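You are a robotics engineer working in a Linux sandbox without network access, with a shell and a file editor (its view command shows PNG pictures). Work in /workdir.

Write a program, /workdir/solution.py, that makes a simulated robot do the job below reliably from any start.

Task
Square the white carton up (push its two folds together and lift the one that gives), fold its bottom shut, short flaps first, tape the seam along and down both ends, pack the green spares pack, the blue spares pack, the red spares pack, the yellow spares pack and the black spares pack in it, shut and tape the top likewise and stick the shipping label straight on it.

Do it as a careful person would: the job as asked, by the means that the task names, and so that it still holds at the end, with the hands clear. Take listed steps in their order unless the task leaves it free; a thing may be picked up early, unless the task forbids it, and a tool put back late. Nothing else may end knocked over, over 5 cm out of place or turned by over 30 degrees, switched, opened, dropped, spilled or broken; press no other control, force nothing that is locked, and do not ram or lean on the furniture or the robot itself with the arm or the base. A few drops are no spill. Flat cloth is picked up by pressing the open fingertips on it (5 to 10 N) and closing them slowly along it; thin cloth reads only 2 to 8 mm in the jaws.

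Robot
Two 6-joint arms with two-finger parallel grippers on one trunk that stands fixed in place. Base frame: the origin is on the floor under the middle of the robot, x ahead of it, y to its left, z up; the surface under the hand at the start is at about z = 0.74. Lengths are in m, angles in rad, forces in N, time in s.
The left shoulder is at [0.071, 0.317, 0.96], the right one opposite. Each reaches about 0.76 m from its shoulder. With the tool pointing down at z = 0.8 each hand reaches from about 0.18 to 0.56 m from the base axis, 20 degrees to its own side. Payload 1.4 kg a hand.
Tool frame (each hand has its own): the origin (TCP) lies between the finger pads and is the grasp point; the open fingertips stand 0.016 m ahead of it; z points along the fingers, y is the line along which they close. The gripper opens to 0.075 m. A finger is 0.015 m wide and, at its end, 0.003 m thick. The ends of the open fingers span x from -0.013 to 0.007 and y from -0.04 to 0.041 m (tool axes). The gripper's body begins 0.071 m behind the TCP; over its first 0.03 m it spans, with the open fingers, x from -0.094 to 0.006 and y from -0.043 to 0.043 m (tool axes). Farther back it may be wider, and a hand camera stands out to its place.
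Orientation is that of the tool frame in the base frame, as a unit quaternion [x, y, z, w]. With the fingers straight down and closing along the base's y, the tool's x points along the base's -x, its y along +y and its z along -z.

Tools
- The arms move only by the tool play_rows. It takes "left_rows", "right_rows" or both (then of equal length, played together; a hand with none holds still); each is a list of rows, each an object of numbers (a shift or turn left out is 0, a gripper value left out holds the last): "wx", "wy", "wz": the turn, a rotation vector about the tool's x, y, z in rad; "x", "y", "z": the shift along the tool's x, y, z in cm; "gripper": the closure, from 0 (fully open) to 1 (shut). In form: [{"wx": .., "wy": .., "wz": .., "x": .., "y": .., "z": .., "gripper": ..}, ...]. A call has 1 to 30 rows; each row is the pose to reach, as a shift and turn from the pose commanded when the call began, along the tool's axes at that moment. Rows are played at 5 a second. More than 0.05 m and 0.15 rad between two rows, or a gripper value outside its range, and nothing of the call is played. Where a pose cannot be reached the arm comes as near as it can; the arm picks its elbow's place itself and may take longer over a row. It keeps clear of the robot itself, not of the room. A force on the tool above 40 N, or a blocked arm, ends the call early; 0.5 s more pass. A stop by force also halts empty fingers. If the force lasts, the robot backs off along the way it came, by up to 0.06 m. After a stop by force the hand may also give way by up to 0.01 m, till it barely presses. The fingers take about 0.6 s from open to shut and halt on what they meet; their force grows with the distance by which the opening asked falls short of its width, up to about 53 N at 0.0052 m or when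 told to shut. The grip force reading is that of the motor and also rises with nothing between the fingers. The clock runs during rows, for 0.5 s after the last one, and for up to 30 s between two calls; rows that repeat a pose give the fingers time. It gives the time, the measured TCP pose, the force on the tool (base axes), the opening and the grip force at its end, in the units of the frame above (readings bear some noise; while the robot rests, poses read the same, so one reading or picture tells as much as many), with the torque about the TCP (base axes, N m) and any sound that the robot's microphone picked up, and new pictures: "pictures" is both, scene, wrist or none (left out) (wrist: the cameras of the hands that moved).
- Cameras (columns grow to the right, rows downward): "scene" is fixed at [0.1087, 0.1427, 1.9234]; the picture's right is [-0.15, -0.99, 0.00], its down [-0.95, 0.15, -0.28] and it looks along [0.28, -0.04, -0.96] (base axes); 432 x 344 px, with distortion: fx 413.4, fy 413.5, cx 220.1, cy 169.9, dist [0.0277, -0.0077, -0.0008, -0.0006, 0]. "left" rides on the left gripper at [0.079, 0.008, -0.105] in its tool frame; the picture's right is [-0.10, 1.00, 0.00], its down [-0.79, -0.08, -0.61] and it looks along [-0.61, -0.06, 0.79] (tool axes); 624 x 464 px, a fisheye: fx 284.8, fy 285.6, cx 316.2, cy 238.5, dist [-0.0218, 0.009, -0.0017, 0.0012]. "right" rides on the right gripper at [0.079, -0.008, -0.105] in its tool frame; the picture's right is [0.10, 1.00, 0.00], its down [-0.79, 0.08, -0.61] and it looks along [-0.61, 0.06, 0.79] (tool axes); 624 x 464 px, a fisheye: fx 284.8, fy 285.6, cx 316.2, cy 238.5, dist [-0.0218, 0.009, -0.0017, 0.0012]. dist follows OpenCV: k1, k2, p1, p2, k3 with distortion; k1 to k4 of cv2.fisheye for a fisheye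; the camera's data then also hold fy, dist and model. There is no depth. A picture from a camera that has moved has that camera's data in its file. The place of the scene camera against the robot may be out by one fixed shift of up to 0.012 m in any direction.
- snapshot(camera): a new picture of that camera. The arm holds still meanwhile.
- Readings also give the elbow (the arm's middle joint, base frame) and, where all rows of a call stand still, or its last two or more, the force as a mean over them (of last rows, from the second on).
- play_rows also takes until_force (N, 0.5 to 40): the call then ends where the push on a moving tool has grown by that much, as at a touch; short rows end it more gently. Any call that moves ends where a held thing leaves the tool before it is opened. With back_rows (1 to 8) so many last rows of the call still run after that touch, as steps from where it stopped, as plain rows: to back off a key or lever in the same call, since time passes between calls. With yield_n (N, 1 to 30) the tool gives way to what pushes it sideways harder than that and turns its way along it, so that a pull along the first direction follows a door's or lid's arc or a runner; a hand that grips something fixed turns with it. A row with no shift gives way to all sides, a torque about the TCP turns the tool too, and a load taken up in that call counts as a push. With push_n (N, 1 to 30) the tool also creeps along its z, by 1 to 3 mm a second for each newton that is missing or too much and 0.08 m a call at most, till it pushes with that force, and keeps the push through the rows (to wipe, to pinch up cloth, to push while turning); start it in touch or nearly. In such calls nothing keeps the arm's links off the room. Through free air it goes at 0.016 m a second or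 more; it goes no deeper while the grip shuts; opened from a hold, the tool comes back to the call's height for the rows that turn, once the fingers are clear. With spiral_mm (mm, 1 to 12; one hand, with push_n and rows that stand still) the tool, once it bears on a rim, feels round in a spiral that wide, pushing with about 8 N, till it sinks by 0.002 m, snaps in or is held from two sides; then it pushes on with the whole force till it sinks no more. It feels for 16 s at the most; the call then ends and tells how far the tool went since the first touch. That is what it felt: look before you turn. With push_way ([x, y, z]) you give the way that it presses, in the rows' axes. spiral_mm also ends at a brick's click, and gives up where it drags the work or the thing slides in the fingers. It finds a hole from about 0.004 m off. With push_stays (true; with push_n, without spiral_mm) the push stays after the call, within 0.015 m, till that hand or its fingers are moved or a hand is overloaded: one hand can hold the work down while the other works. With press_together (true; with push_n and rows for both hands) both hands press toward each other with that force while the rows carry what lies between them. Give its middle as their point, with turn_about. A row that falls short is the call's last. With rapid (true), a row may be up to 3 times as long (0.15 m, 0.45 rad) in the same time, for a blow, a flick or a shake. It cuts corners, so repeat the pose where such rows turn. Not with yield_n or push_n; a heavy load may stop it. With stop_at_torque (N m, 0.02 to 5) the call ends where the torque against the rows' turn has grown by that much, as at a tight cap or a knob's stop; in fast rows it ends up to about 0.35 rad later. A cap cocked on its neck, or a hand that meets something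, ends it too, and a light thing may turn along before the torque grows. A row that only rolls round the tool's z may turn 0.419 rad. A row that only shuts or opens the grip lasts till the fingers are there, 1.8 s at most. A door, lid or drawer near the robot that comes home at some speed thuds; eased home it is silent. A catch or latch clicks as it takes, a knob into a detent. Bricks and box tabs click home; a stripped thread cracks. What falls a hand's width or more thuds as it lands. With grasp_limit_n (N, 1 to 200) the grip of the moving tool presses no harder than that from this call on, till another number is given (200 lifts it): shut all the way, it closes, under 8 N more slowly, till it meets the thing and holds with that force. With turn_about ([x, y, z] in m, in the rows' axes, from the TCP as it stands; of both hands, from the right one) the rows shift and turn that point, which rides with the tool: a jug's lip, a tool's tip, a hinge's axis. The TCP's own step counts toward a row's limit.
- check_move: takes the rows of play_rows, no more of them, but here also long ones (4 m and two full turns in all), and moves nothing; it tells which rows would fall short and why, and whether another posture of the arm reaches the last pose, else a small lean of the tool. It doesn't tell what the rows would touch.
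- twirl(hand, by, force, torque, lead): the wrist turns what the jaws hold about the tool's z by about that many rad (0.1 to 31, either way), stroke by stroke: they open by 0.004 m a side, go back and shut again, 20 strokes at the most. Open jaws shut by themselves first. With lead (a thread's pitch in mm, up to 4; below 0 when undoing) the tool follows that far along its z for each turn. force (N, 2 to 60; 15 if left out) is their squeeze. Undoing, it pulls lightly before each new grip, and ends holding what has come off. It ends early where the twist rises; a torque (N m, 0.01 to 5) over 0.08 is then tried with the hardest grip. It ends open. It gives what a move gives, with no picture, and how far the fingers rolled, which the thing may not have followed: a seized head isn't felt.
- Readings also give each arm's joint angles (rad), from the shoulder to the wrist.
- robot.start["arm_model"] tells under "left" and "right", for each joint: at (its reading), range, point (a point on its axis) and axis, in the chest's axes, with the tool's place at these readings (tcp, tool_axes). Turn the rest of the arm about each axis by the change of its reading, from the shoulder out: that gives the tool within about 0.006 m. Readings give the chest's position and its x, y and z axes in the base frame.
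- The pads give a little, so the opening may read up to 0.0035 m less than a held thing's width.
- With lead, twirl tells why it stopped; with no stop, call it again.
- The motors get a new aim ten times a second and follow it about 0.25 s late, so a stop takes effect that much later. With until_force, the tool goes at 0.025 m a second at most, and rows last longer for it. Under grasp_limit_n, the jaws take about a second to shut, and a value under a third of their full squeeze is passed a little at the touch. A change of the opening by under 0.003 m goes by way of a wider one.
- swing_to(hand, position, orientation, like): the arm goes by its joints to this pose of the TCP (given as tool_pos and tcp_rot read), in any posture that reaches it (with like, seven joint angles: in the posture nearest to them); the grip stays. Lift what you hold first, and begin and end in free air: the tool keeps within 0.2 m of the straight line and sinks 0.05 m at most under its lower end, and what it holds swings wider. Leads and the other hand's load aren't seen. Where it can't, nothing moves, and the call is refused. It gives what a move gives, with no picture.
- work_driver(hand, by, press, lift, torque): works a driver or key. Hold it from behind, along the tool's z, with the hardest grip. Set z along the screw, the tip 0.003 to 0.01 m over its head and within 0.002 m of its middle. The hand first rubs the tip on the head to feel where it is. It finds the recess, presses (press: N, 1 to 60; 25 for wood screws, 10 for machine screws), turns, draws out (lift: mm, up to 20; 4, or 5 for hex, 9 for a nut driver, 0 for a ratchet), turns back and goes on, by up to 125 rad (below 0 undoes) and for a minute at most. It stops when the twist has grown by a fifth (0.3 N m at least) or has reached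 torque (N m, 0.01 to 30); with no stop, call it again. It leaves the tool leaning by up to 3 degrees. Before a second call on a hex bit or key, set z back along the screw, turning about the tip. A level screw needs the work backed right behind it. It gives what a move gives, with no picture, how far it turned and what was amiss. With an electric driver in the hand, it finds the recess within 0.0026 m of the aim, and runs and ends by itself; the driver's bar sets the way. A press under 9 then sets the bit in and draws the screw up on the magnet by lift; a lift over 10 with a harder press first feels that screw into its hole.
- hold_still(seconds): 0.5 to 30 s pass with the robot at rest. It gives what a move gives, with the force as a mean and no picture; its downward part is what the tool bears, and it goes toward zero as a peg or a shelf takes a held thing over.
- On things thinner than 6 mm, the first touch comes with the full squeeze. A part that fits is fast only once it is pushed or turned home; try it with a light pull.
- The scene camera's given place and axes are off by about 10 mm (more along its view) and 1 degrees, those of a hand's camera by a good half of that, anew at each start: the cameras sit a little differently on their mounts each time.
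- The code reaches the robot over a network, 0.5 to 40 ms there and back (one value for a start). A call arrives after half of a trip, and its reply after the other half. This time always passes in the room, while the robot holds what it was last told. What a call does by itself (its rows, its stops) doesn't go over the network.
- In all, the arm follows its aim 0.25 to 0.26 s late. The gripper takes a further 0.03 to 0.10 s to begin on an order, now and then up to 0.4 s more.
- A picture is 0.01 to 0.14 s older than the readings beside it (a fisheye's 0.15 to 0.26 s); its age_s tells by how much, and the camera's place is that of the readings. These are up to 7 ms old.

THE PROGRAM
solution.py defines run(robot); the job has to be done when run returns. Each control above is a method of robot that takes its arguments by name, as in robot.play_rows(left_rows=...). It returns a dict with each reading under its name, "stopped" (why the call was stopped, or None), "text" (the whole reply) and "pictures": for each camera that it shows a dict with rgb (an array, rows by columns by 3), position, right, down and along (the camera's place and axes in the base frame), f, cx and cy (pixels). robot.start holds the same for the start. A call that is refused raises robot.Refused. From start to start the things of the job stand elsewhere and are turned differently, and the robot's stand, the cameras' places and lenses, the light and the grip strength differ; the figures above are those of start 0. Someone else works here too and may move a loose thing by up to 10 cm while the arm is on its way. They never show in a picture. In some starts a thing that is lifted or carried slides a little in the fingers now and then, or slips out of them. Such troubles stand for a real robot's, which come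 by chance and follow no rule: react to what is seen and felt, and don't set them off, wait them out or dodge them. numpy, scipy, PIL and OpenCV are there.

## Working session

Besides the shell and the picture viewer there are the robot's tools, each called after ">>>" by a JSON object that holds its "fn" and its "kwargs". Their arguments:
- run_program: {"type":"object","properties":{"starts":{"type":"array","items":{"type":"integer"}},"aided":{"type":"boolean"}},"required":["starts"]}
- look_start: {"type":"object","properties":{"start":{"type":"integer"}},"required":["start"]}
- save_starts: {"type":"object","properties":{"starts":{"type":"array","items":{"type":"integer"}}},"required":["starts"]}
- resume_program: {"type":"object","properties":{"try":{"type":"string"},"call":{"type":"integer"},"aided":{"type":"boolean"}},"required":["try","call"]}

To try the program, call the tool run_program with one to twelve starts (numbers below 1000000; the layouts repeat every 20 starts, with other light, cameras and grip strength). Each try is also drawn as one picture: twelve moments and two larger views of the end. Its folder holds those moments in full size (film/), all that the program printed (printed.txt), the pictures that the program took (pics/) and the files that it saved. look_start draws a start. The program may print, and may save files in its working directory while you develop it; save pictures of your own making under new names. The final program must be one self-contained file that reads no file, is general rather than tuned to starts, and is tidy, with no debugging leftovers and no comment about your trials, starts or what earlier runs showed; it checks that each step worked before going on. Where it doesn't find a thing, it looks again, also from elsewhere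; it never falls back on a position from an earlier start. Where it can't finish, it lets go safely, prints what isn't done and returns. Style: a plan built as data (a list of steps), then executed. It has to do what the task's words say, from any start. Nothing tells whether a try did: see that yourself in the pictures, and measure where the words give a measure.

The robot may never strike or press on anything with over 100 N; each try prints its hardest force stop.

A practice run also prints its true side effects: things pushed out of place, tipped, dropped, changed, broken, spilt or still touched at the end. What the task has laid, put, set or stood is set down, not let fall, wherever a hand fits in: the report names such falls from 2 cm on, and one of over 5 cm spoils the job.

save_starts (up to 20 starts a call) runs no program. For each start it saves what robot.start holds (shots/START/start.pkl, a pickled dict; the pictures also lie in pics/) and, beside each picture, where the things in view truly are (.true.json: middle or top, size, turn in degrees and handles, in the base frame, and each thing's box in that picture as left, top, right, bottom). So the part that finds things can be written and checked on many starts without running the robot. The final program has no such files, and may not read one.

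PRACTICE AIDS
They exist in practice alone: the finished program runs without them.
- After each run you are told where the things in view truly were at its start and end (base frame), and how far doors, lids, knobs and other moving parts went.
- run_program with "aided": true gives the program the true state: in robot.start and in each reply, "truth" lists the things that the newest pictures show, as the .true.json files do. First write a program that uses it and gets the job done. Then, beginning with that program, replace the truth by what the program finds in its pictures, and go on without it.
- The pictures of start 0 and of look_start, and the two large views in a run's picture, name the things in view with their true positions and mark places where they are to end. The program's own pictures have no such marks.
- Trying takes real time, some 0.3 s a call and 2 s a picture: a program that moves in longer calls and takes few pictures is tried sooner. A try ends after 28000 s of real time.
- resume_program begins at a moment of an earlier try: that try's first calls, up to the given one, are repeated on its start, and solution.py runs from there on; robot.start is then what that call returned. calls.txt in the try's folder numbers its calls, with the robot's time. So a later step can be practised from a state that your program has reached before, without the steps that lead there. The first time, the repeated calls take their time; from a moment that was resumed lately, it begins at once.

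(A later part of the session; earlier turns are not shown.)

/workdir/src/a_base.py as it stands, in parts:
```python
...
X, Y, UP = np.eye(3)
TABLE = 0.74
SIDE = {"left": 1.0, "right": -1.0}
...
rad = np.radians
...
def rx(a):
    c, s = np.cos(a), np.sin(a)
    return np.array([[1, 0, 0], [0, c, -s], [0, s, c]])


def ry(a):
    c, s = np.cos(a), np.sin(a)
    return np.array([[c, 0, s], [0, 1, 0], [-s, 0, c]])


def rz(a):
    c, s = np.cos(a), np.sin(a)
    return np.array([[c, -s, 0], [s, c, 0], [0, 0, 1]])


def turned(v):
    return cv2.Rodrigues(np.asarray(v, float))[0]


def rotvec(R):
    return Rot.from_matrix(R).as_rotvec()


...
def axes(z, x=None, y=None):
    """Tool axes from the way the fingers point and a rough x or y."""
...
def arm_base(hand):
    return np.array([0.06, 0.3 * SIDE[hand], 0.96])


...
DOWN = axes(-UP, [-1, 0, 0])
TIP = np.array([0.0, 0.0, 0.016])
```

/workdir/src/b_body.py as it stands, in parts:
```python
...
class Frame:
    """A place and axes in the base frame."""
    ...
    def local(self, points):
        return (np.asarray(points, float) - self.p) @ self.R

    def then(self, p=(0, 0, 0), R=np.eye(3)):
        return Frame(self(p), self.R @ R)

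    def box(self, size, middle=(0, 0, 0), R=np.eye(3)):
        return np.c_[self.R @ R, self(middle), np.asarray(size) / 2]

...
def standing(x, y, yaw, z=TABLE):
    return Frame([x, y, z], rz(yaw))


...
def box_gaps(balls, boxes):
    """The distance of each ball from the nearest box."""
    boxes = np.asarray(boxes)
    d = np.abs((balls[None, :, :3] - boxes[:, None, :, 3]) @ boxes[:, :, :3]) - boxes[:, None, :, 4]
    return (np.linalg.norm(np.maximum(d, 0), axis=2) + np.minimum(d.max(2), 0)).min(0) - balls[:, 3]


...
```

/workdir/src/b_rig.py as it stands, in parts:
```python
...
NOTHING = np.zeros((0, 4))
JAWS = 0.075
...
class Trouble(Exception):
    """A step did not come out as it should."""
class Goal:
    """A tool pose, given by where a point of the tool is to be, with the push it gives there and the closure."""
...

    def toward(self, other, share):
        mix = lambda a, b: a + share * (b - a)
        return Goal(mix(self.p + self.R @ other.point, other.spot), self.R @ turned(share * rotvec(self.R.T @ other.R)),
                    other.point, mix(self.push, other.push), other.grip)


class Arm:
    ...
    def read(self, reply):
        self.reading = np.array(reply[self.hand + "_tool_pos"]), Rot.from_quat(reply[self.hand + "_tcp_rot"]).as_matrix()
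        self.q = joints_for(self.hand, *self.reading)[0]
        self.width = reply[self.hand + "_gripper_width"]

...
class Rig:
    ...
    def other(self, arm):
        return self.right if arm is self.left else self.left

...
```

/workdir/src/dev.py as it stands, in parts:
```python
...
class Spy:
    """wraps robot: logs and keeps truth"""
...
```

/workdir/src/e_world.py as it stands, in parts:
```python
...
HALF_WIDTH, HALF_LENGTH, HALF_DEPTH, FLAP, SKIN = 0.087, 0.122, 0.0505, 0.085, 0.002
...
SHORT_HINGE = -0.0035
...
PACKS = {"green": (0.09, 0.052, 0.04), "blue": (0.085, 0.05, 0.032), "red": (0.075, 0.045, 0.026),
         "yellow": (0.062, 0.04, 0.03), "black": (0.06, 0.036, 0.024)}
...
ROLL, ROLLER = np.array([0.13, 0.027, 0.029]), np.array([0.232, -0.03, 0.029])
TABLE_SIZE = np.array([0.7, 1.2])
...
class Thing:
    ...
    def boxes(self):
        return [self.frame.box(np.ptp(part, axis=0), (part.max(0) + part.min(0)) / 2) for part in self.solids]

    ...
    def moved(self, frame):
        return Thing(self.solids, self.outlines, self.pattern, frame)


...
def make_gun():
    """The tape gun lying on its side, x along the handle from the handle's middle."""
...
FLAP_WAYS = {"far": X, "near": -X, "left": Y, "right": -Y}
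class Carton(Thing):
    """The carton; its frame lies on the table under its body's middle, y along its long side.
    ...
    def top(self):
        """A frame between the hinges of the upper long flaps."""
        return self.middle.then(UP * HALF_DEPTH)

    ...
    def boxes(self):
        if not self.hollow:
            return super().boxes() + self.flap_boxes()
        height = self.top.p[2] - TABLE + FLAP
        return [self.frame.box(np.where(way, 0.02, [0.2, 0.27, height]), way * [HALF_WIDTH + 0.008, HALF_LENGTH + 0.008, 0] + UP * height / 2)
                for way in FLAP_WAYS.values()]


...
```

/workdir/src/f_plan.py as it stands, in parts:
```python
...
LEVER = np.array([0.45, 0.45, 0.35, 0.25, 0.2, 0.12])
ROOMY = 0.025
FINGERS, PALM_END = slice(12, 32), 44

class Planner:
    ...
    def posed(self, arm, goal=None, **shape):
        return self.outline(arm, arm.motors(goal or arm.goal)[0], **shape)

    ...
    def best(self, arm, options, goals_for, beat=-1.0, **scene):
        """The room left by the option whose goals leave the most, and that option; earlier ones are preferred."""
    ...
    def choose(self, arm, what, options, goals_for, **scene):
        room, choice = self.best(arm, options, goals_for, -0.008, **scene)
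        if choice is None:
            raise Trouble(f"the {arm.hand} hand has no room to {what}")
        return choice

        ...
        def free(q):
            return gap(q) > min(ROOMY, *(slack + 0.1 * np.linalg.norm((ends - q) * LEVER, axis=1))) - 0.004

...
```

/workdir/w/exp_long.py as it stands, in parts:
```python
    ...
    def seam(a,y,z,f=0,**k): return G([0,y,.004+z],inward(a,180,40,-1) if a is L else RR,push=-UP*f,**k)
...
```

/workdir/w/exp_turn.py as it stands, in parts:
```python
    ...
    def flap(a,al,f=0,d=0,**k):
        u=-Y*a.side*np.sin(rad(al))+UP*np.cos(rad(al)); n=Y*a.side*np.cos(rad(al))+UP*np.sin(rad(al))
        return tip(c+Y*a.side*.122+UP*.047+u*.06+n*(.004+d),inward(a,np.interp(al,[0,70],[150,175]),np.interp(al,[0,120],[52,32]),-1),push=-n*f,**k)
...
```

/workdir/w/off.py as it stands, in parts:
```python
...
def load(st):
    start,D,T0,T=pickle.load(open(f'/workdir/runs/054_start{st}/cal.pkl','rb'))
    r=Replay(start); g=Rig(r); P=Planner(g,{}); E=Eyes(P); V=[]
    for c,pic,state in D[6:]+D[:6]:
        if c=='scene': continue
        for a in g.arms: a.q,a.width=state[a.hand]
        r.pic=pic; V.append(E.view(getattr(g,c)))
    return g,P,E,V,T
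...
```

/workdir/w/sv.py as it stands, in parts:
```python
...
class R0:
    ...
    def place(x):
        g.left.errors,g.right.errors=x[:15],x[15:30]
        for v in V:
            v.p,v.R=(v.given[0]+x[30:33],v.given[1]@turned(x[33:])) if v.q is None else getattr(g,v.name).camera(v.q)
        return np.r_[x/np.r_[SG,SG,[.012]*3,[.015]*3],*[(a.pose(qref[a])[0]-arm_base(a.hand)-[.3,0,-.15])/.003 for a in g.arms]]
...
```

```bash
cd /workdir && cat > src/h_poses.py <<'EOF'
from f_plan import *

CARRY_GRASPS = [Frame([x, 0, ROLL[2]], ry(-rad(tilt)) @ DOWN) for x in (0.03,) for tilt in (0, 15)]
TAPING_GRASP = Frame([0.045, 0, ROLL[2]], rz(np.pi) @ DOWN)
GUN_IN_HAND = np.c_[TAPING_GRASP.local(make_gun().balls()[:, :3]), make_gun().balls()[:, 3]]
FLOOR = 0.009
BERTHS = {"green": (0.035, 0.048, 0, 14), "blue": (0.035, -0.048, 0, 14), "red": (-0.024, -0.04, 0, 0),
          "yellow": (-0.024, 0.036, 0, 0), "black": (-0.024, 0.012, PACKS["yellow"][2], 0)}
LABEL_SPOT, LABEL_PINCH = -0.046, -0.041

# The roller's way: along the seam, height over the top, the gun's lean, push along the seam, push down.
TAPE_START = [(-0.17, -0.06, 10, 0, 0)]
TAPE_STICK = [(-0.14, -0.06, 15, 0, 0), (-0.136, -0.06, 15, 4.5, 0)]
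TAPE_UP = [(-0.136, -0.015, 15, 4, 0), (-0.136, 0.002, 15, 1.5, 0), (-0.128, 0.018, 15, 0, 0), (-0.112, 0.018, 15, 0, 0),
           (-0.112, 0.014, 15, 0, 7), (-0.06, 0.014, 15, 0, 7), (0, 0.014, 25, 0, 6), (0.03, 0.014, 32, 0, 6)]
TAPE_ON = [(0.07, 0.014, 0, 0, 7), (0.1, 0.014, -52, 0, 5)]
TAPE_DOWN = [(0.112, 0.014, -52, 0, 5), (0.122, 0.014, -52, 0, 2), (0.133, 0.01, -52, 0, 1), (0.136, -0.005, -52, -1, 0),
             (0.136, -0.015, -52, -4.5, 0), (0.136, -0.062, -52, -4.5, 0)]
TAPE_EASE = [(0.138, -0.062, -52, 0, 0)]
TAPE_CUT = [(0.16, -0.062, -30, 0, 0), (0.24, -0.04, -22, 0, 0)]


def aimed(frame, spot, R, point=TIP, push=(0, 0, 0), grip=None):
    return Goal(frame(spot), frame.R @ R, point, frame.R @ push, grip)


def inward(arm, pitch, lean, camera):
    """Tool axes: the fingers pitched forward from straight up, then leaned toward the other arm, the camera inside (1) or outside (-1)."""
    way, across = ry(rad(pitch))[:, 2], -Y * arm.side
    c, s = np.cos(rad(lean)), np.sin(rad(lean))
    return axes(way * c + across * s, camera * (across * c - way * s))


def outward(arm, spot, tilt, lean=0, roll=0):
    """Tool axes: the fingers down, tilted away from the shoulder, leaned sideways and rolled."""
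    x, y, _ = spot - arm_base(arm.hand)
    return rz(np.arctan2(y, x)) @ ry(-rad(tilt)) @ rx(rad(lean)) @ DOWN @ rz(rad(roll))


def holding(frame, grasp, up=0.0, grip=None):
    return Goal(frame(grasp.p) + UP * up, frame.R @ grasp.R, grip=grip)


def pack_grasps(colour, tilts=(0, 8, -8, 15, -15, 22, -22)):
    """Grasps by a pack's top, the more central and upright ones first."""
    length, _, height = PACKS[colour]
    ways = sorted(product((0, 0.2, -0.2, 0.36, -0.36), tilts, (0, np.pi)), key=lambda way: abs(way[0]) + abs(way[1]) / 60)
    return [Frame([share * length, 0, height - 0.003], rz(turn) @ ry(rad(tilt)) @ DOWN) for share, tilt, turn in ways]


def berth(carton, colour):
    """Where a pack is let go in the carton; those by the far wall lean a little toward the robot."""
    x, y, z, lean = BERTHS[colour]
    return carton.frame.then([x, y, FLOOR + z + PACKS[colour][1] / 2 * np.sin(rad(lean))], ry(-rad(lean)) @ rz(-np.pi / 2))


def stowing(carton, colour, grasp):
    return [holding(berth(carton, colour), grasp, up) for up in (0.205 - BERTHS[colour][2], 0.13, 0.06, 0)]


def backing(frame, slant, out=0.0, up=0.0, **more):
    """The left fingertips against the fold that stays on the table."""
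    return aimed(frame, [0, 0.124 + out, 0.002 + up], rx(-rad(np.interp(slant, [25, 95], [25, 48]))) @ DOWN, **more)


def lifted_fold(slant):
    return np.array([0, -0.12 - 0.17 * np.cos(rad(slant)), 0.004 + 0.17 * np.sin(rad(slant))])


def prying(frame, slant, tilt=45, out=0.0, up=0.0, **more):
    """The right fingers, a little apart, round the fold that gives."""
    return aimed(frame, lifted_fold(slant) + [0, -out, up], rx(rad(tilt)) @ DOWN, [0, -0.002, 0.008], **more)


def clamping(arm, middle, pitch, out=0.0, force=0.0, grip=None):
    """Spread fingertips against an end wall."""
    return aimed(middle, Y * arm.side * (HALF_LENGTH + 0.003 + out), inward(arm, pitch, 55, 1), push=-Y * arm.side * force, grip=grip)


def on_flap(name, angle, radius, off=0.0):
    """A point on the outside of an upper flap that is bent in by an angle, and that side's normal, in the axes of the top."""
    way, c, s = FLAP_WAYS[name], np.cos(rad(angle)), np.sin(rad(angle))
    normal = way * c + UP * s
    return way * [HALF_WIDTH, HALF_LENGTH, 0] + UP * SHORT_HINGE * abs(way[1]) + (UP * c - way * s) * radius + normal * off, normal


def folding(arm, top, angle, off=0.0, force=0.0, grip=None):
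    """Shut fingertips on the hand's own short flap."""
    spot, normal = on_flap(arm.hand, angle, 0.06, 0.004 + off)
    R = inward(arm, np.interp(angle, [0, 70], [150, 175]), np.interp(angle, [0, 120], [52, 32]), -1)
    return aimed(top, spot, R, push=-normal * force, grip=grip)


def sinking(top, pitch, up=0.0, force=0.0, grip=None):
    """Open fingers on the edges of both short flaps."""
    return aimed(top, [-0.04, 0, SHORT_HINGE - 0.022 + up], ry(rad(pitch)), push=-UP * force, grip=grip)


def pinching(arm, top, flap, style, angle, out=0.0, off=0.0, **more):
    """The left fingers round the end of a long flap."""
    along, lean, camera = style
    R = inward(arm, 180 - FLAP_WAYS[flap][0] * angle, lean, camera)
    return aimed(top, on_flap(flap, angle, 0.064, off)[0] + Y * (along + out), R, (0, 0, 0), **more)


def creasing(arm, top, flap, angle, off=0.0, force=0.0, grip=None):
    """The shut right fingertips on a long flap."""
    return aimed(top, on_flap(flap, angle, 0.064, SKIN + off)[0] - Y * 0.07, inward(arm, 165, 18, -1), push=-UP * force, grip=grip)


def straddling(arm, top, up=0.0, force=0.0, out=0.0, grip=None):
    """The open left fingers on both long flaps, either side of the seam."""
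    return aimed(top, [0, 0.085 + out, SKIN + up], inward(arm, 180, 22, -1), push=-UP * force, grip=grip)


def dabbing(arm, spot, style, up=0.0, force=0.0, grip=None):
    """Shut fingertips on a level face."""
    return Goal(spot + UP * up, outward(arm, spot, *style), TIP, -UP * force, grip)


def taping(top, way, grasp=TAPING_GRASP):
    R = TAPING_GRASP.R.T @ grasp.R
    return [aimed(top, [0, y, z], axes(X, rx(rad(lean)) @ -UP) @ R, grasp.local(ROLLER), [0, along, -down]) for y, z, lean, along, down in way]


def label_place(top):
    return top.then([LABEL_SPOT, 0, SKIN], rz(np.pi / 2))


def label_holding(frame, style, along=0.0, up=0.0, grip=None):
    """The right fingertips above and below the near end of a label that lies in this frame."""
    tilt, slew, camera = style
    return aimed(frame, [LABEL_PINCH + along, 0, up], ry(rad(tilt)) @ rz(rad(slew)) @ axes(X, -Y * camera), grip=grip)
EOF
cat > src/i_layout.py <<'EOF'
from h_poses import *


class Knack:
    """A piece of hand work on the carton: keys(arm, carton, *style) gives its telling goals in one of its styles.

    raised names the flaps that stand up meanwhile; beside(carton) gives the goals of the tape gun meanwhile.
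    """

    def __init__(self, hand, what, keys, styles=((),), width=0.0, raised=(), burden=NOTHING, beside=lambda carton: []):
        self.hand, self.what, self.keys, self.styles, self.raised, self.beside = hand, what, keys, list(styles), raised, beside
        self.shape = dict(width=width, burden=burden)


def clamp_knacks(*pitches):
    return [Knack(hand, "clamp the carton", lambda arm, carton: [clamping(arm, carton.middle, pitch, out) for pitch in pitches for out in (0, 0.04)],
                  width=0.06) for hand in SIDE]


def pinch_knack(flap, styles, raised):
    keys = lambda arm, carton, *style: [pinching(arm, carton.top, flap, style, *key) for key in ((81, 0), (81, 0.05), (40, 0), (0, 0), (0, 0.07))]
    return Knack("left", f"pinch the {flap} flap", keys, styles, 0.01, raised)


def stow_knack(colour):
    return Knack("left", f"stow the {colour} pack", lambda arm, carton, grasp: stowing(carton, colour, grasp)[::-1], zip(pack_grasps(colour)),
                 PACKS[colour][1] + 0.008, tuple(FLAP_WAYS))


DAB_STYLES = sorted(product((0, 15, 30), (0, 20, -20), (0, -90, 90)), key=lambda style: np.abs(style) @ [1, 1, 0.3])
LABEL_STYLES = sorted(product((25, 35, 45), range(-75, 76, 15), (1, -1)), key=lambda style: 3 * style[0] + abs(style[1]))
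SQUARE = [Knack("left", "back the carton", lambda arm, carton: [backing(carton.frame, 95, out, out) for out in (0, 0.05)]),
          Knack("right", "pry the carton", lambda arm, carton: [prying(carton.frame, *key) for key in ((95, 45), (65, 45, 0.06, 0.04))], width=0.02)]
FOLD = [Knack(hand, "fold a short flap", lambda arm, carton: [folding(arm, carton.top, *key) for key in ((0, 0.06), (0,), (60,), (124,))],
              raised=("far", "near")) for hand in SIDE]
SINK = Knack("right", "hold the short flaps", lambda arm, carton, pitch: [sinking(carton.top, pitch, up) for up in (0, 0.07)],
             zip((165, 172, 158)), JAWS, ("near",))
PINCH = {"far": pinch_knack("far", product((0.102,), (45, 55, 35, 65), (1,)), ("near",)),
         "near": pinch_knack("near", product((0.11,), (80, 90, 70, 100), (-1, 1)), ())}
CREASE = Knack("right", "crease the flaps", lambda arm, carton: [creasing(arm, carton.top, flap, 85, off) for flap in PINCH for off in (0, 0.065)])
STRADDLE = Knack("left", "hold the seam", lambda arm, carton: [straddling(arm, carton.top, up) for up in (0, 0.06)], width=JAWS)
TAPE = Knack("right", "run the tape gun", lambda arm, carton: taping(carton.top, TAPE_START + TAPE_UP[2::5] + TAPE_ON + TAPE_EASE + TAPE_CUT),
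             width=0.022, burden=GUN_IN_HAND)
ANCHOR = Knack("left", "hold the carton down", lambda arm, carton, spot, style: [dabbing(arm, carton.top(spot), style, up) for up in (0, 0.03)],
               product([(x, y, SKIN) for x in (0, -0.05, 0.05) for y in (0.05, 0.02, -0.01)], DAB_STYLES),
               beside=lambda carton: taping(carton.top, TAPE_ON[-1:] + TAPE_DOWN[2::3]))
SEAL = [TAPE, PINCH["near"], PINCH["far"], STRADDLE, CREASE, SINK, *FOLD, ANCHOR]
STOW = {colour: stow_knack(colour) for colour in PACKS}
TURN_PITCH, SLIDE_PITCH = 117, 165

# Where the carton is worked on: its stance there, the work, and the places (x, y, yaw) to choose from.
STATIONS = {
    "square": ("tube", SQUARE + clamp_knacks(TURN_PITCH), ((0.42, 0.4, 0.44, 0.38), (0.04, 0, 0.08), (0,))),
    "bottom": ("on flaps", clamp_knacks(TURN_PITCH, TURN_PITCH + 90) + SEAL, ((0.45, 0.43, 0.47, 0.41), (-0.08, -0.05, -0.11, -0.02), (5, 0, 12))),
    "pack": ("upright", clamp_knacks(TURN_PITCH + 90, SLIDE_PITCH) + list(STOW.values()), ((0.4, 0.42, 0.38), (0.04, 0, 0.08), (0,))),
    "top": ("upright", clamp_knacks(SLIDE_PITCH) + SEAL, ((0.45, 0.43, 0.47, 0.41, 0.49), (-0.08, -0.05, -0.11, -0.02), (5, 0, 12, -6))),
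}


class Layout:
    """Chooses where and in what style the work is done, and keeps the room for it free."""

    def __init__(self, planner):
        self.planner, self.rig, self.things = planner, planner.rig, planner.things
        self.stations, self.reserved = {}, NOTHING

    def fixtures(self):
        return {name: self.things[name] for name in ("table", "sheet", "feeder")}

    def try_knack(self, knack, carton, things, beat=-1.0):
        """The room that a knack has at a carton, its best style, and balls that outline the arm at it."""
        arm, shut = getattr(self.rig, knack.hand), Carton(carton.frame, carton.stance, shut=90)
        shut.flaps.update(dict.fromkeys(knack.raised, 0))
        shut.hollow = len(knack.raised) == 4
        partner = np.vstack([NOTHING] + [self.planner.posed(self.rig.right, goal, **TAPE.shape) for goal in knack.beside(carton)])
        keys = lambda *style: knack.keys(arm, carton, *style)
        room, style = self.planner.best(arm, knack.styles, keys, beat, touch=["carton"], things={**things, "carton": shut}, partner=partner, **knack.shape)
        return room, style, [] if style is None else [self.planner.posed(arm, goal, **knack.shape) for goal in keys(*style)]

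    def style(self, knack):
        style = self.try_knack(knack, self.things["carton"], self.things, TIGHT)[1]
        if style is None:
            raise Trouble(f"the {knack.hand} hand has no room to {knack.what}")
        return style

    def choose_station(self, name):
        stance, knacks, choices = STATIONS[name]
        fixed, least = self.fixtures(), 0.1 ** 2
        for x, y, yaw in product(*choices):
            carton = Carton(standing(x, y, rad(yaw)), stance)
            balls = [carton.frame.balls(carton.balls())]
            lack = min(box_gaps(balls[0], [box for thing in fixed.values() for box in thing.boxes()]).min() - ROOMY, 0) ** 2
            for knack in knacks:
                if lack < least:
                    room, _, outlines = self.try_knack(knack, carton, fixed, ROOMY - np.sqrt(least - lack) - 0.001)
                    lack, balls = lack + (ROOMY - room) ** 2, balls + outlines
            if lack < least:
                least, self.stations[name], needed = lack - 1e-5, carton, balls
        if name not in self.stations:
            raise Trouble("the table has no room for the work")
        self.reserved = np.vstack([self.reserved] + needed)

    def choose_stations(self):
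        flat, left, right = self.things["carton"], *self.rig.arms
        self.stations = {}
        self.reserved = np.vstack([self.planner.posed(left, backing(flat.frame, slant, 0.01), width=0) for slant in (0, 60, 95)]
                                  + [self.planner.posed(right, prying(flat.frame, 0, out=0.025, up=0.012), width=0.02)])
        before = flat.frame
        for name in STATIONS:
            self.choose_station(name)
            carton = self.stations[name]
            self.reserved = np.vstack([self.reserved] + [before.toward(carton.frame, share).balls(carton.balls()) for share in (0, 0.33, 0.67)])
            before = carton.frame
        self.reserved = self.reserved[self.reserved[:, 2] - self.reserved[:, 3] < TABLE + 0.1]

    def spare(self, thing):
        """How far a thing is from the room that the work needs."""
        return box_gaps(self.reserved, thing.boxes()).min()

    def free_places(self, name, xs, ys, yaws, spare):
        """Places on the table where a thing is clear of the others and of the work, the nearest first."""
        thing, table = self.things[name], self.things["table"].frame
        others, balls = [box for other in self.things if other != name for box in self.things[other].boxes()], thing.balls()
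        for x, y, yaw in sorted(product(xs, ys, yaws), key=lambda place: np.hypot(*(thing.frame.p[:2] - place[:2]))):
            frame = standing(x, y, rad(yaw))
            on_table = np.abs(table.local(frame(balls[:, :3]))[:, :2] - TABLE_SIZE / 2) < TABLE_SIZE / 2 - 0.03
            if on_table.all() and box_gaps(frame.balls(balls), others).min() > 0.035 and self.spare(thing.moved(frame)) > spare:
                yield frame
EOF
python3 - <<'EOF'
import re
p='/workdir/src/b_body.py'; s=open(p).read()
s=s.replace('''    def box(self, size''','''    def toward(self, other, share):
        return Frame(self.p + share * (other.p - self.p), self.R @ turned(share * rotvec(self.R.T @ other.R)))

    def box(self, size''')
open(p,'w').write(s)
p='/workdir/src/f_plan.py'; s=open(p).read()
s=s.replace("ROOMY = 0.025\n","ROOMY, TIGHT = 0.025, -0.008\n").replace("goals_for, -0.008, **scene","goals_for, TIGHT, **scene")
open(p,'w').write(s)
EOF
cat > w/lay.py <<'EOF'
"""true layouts from the shots"""
import sys; sys.path[:0]=['/workdir/src','/workdir/w']
from dev import *
from e_world import *
import json
def truth(i):
    class R: start={'truth':[t for c in('scene','left','right') for t in json.load(open(f'/workdir/shots/{i}/pics/000_{c}.true.json'))['things']]}; Refused=None
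    return Spy(R).T
if __name__=='__main__':
    for i in range(20):
        T=truth(i); print(i,[n for n in('red tape gun','shipping label','inside','front bottom flap','front top flap',*PACKS) if n not in T],T.get('red tape gun',{}).get('centre'),[n for n in T if 'sheet' in n or 'feeder' in n])
EOF
python3 w/lay.py
```

```text
0 [] [0.463, -0.256, 0.769] []
1 ['red tape gun'] None []
2 [] [0.363, -0.156, 0.769] []
3 ['red tape gun'] None []
4 [] [0.413, -0.306, 0.769] []
5 ['red tape gun'] None []
6 ['front top flap'] [0.413, -0.206, 0.769] []
7 [] [0.513, -0.256, 0.769] []
8 [] [0.513, -0.206, 0.769] []
9 ['front top flap'] [0.413, -0.156, 0.769] []
10 [] [0.413, -0.306, 0.769] []
11 ['red tape gun'] None []
12 ['red tape gun'] None []
13 ['red tape gun'] None []
14 ['red tape gun'] None []
15 [] [0.463, -0.156, 0.769] []
16 [] [0.513, -0.206, 0.769] []
17 ['red tape gun'] None []
18 ['red tape gun'] None []
19 ['red tape gun'] None []
```

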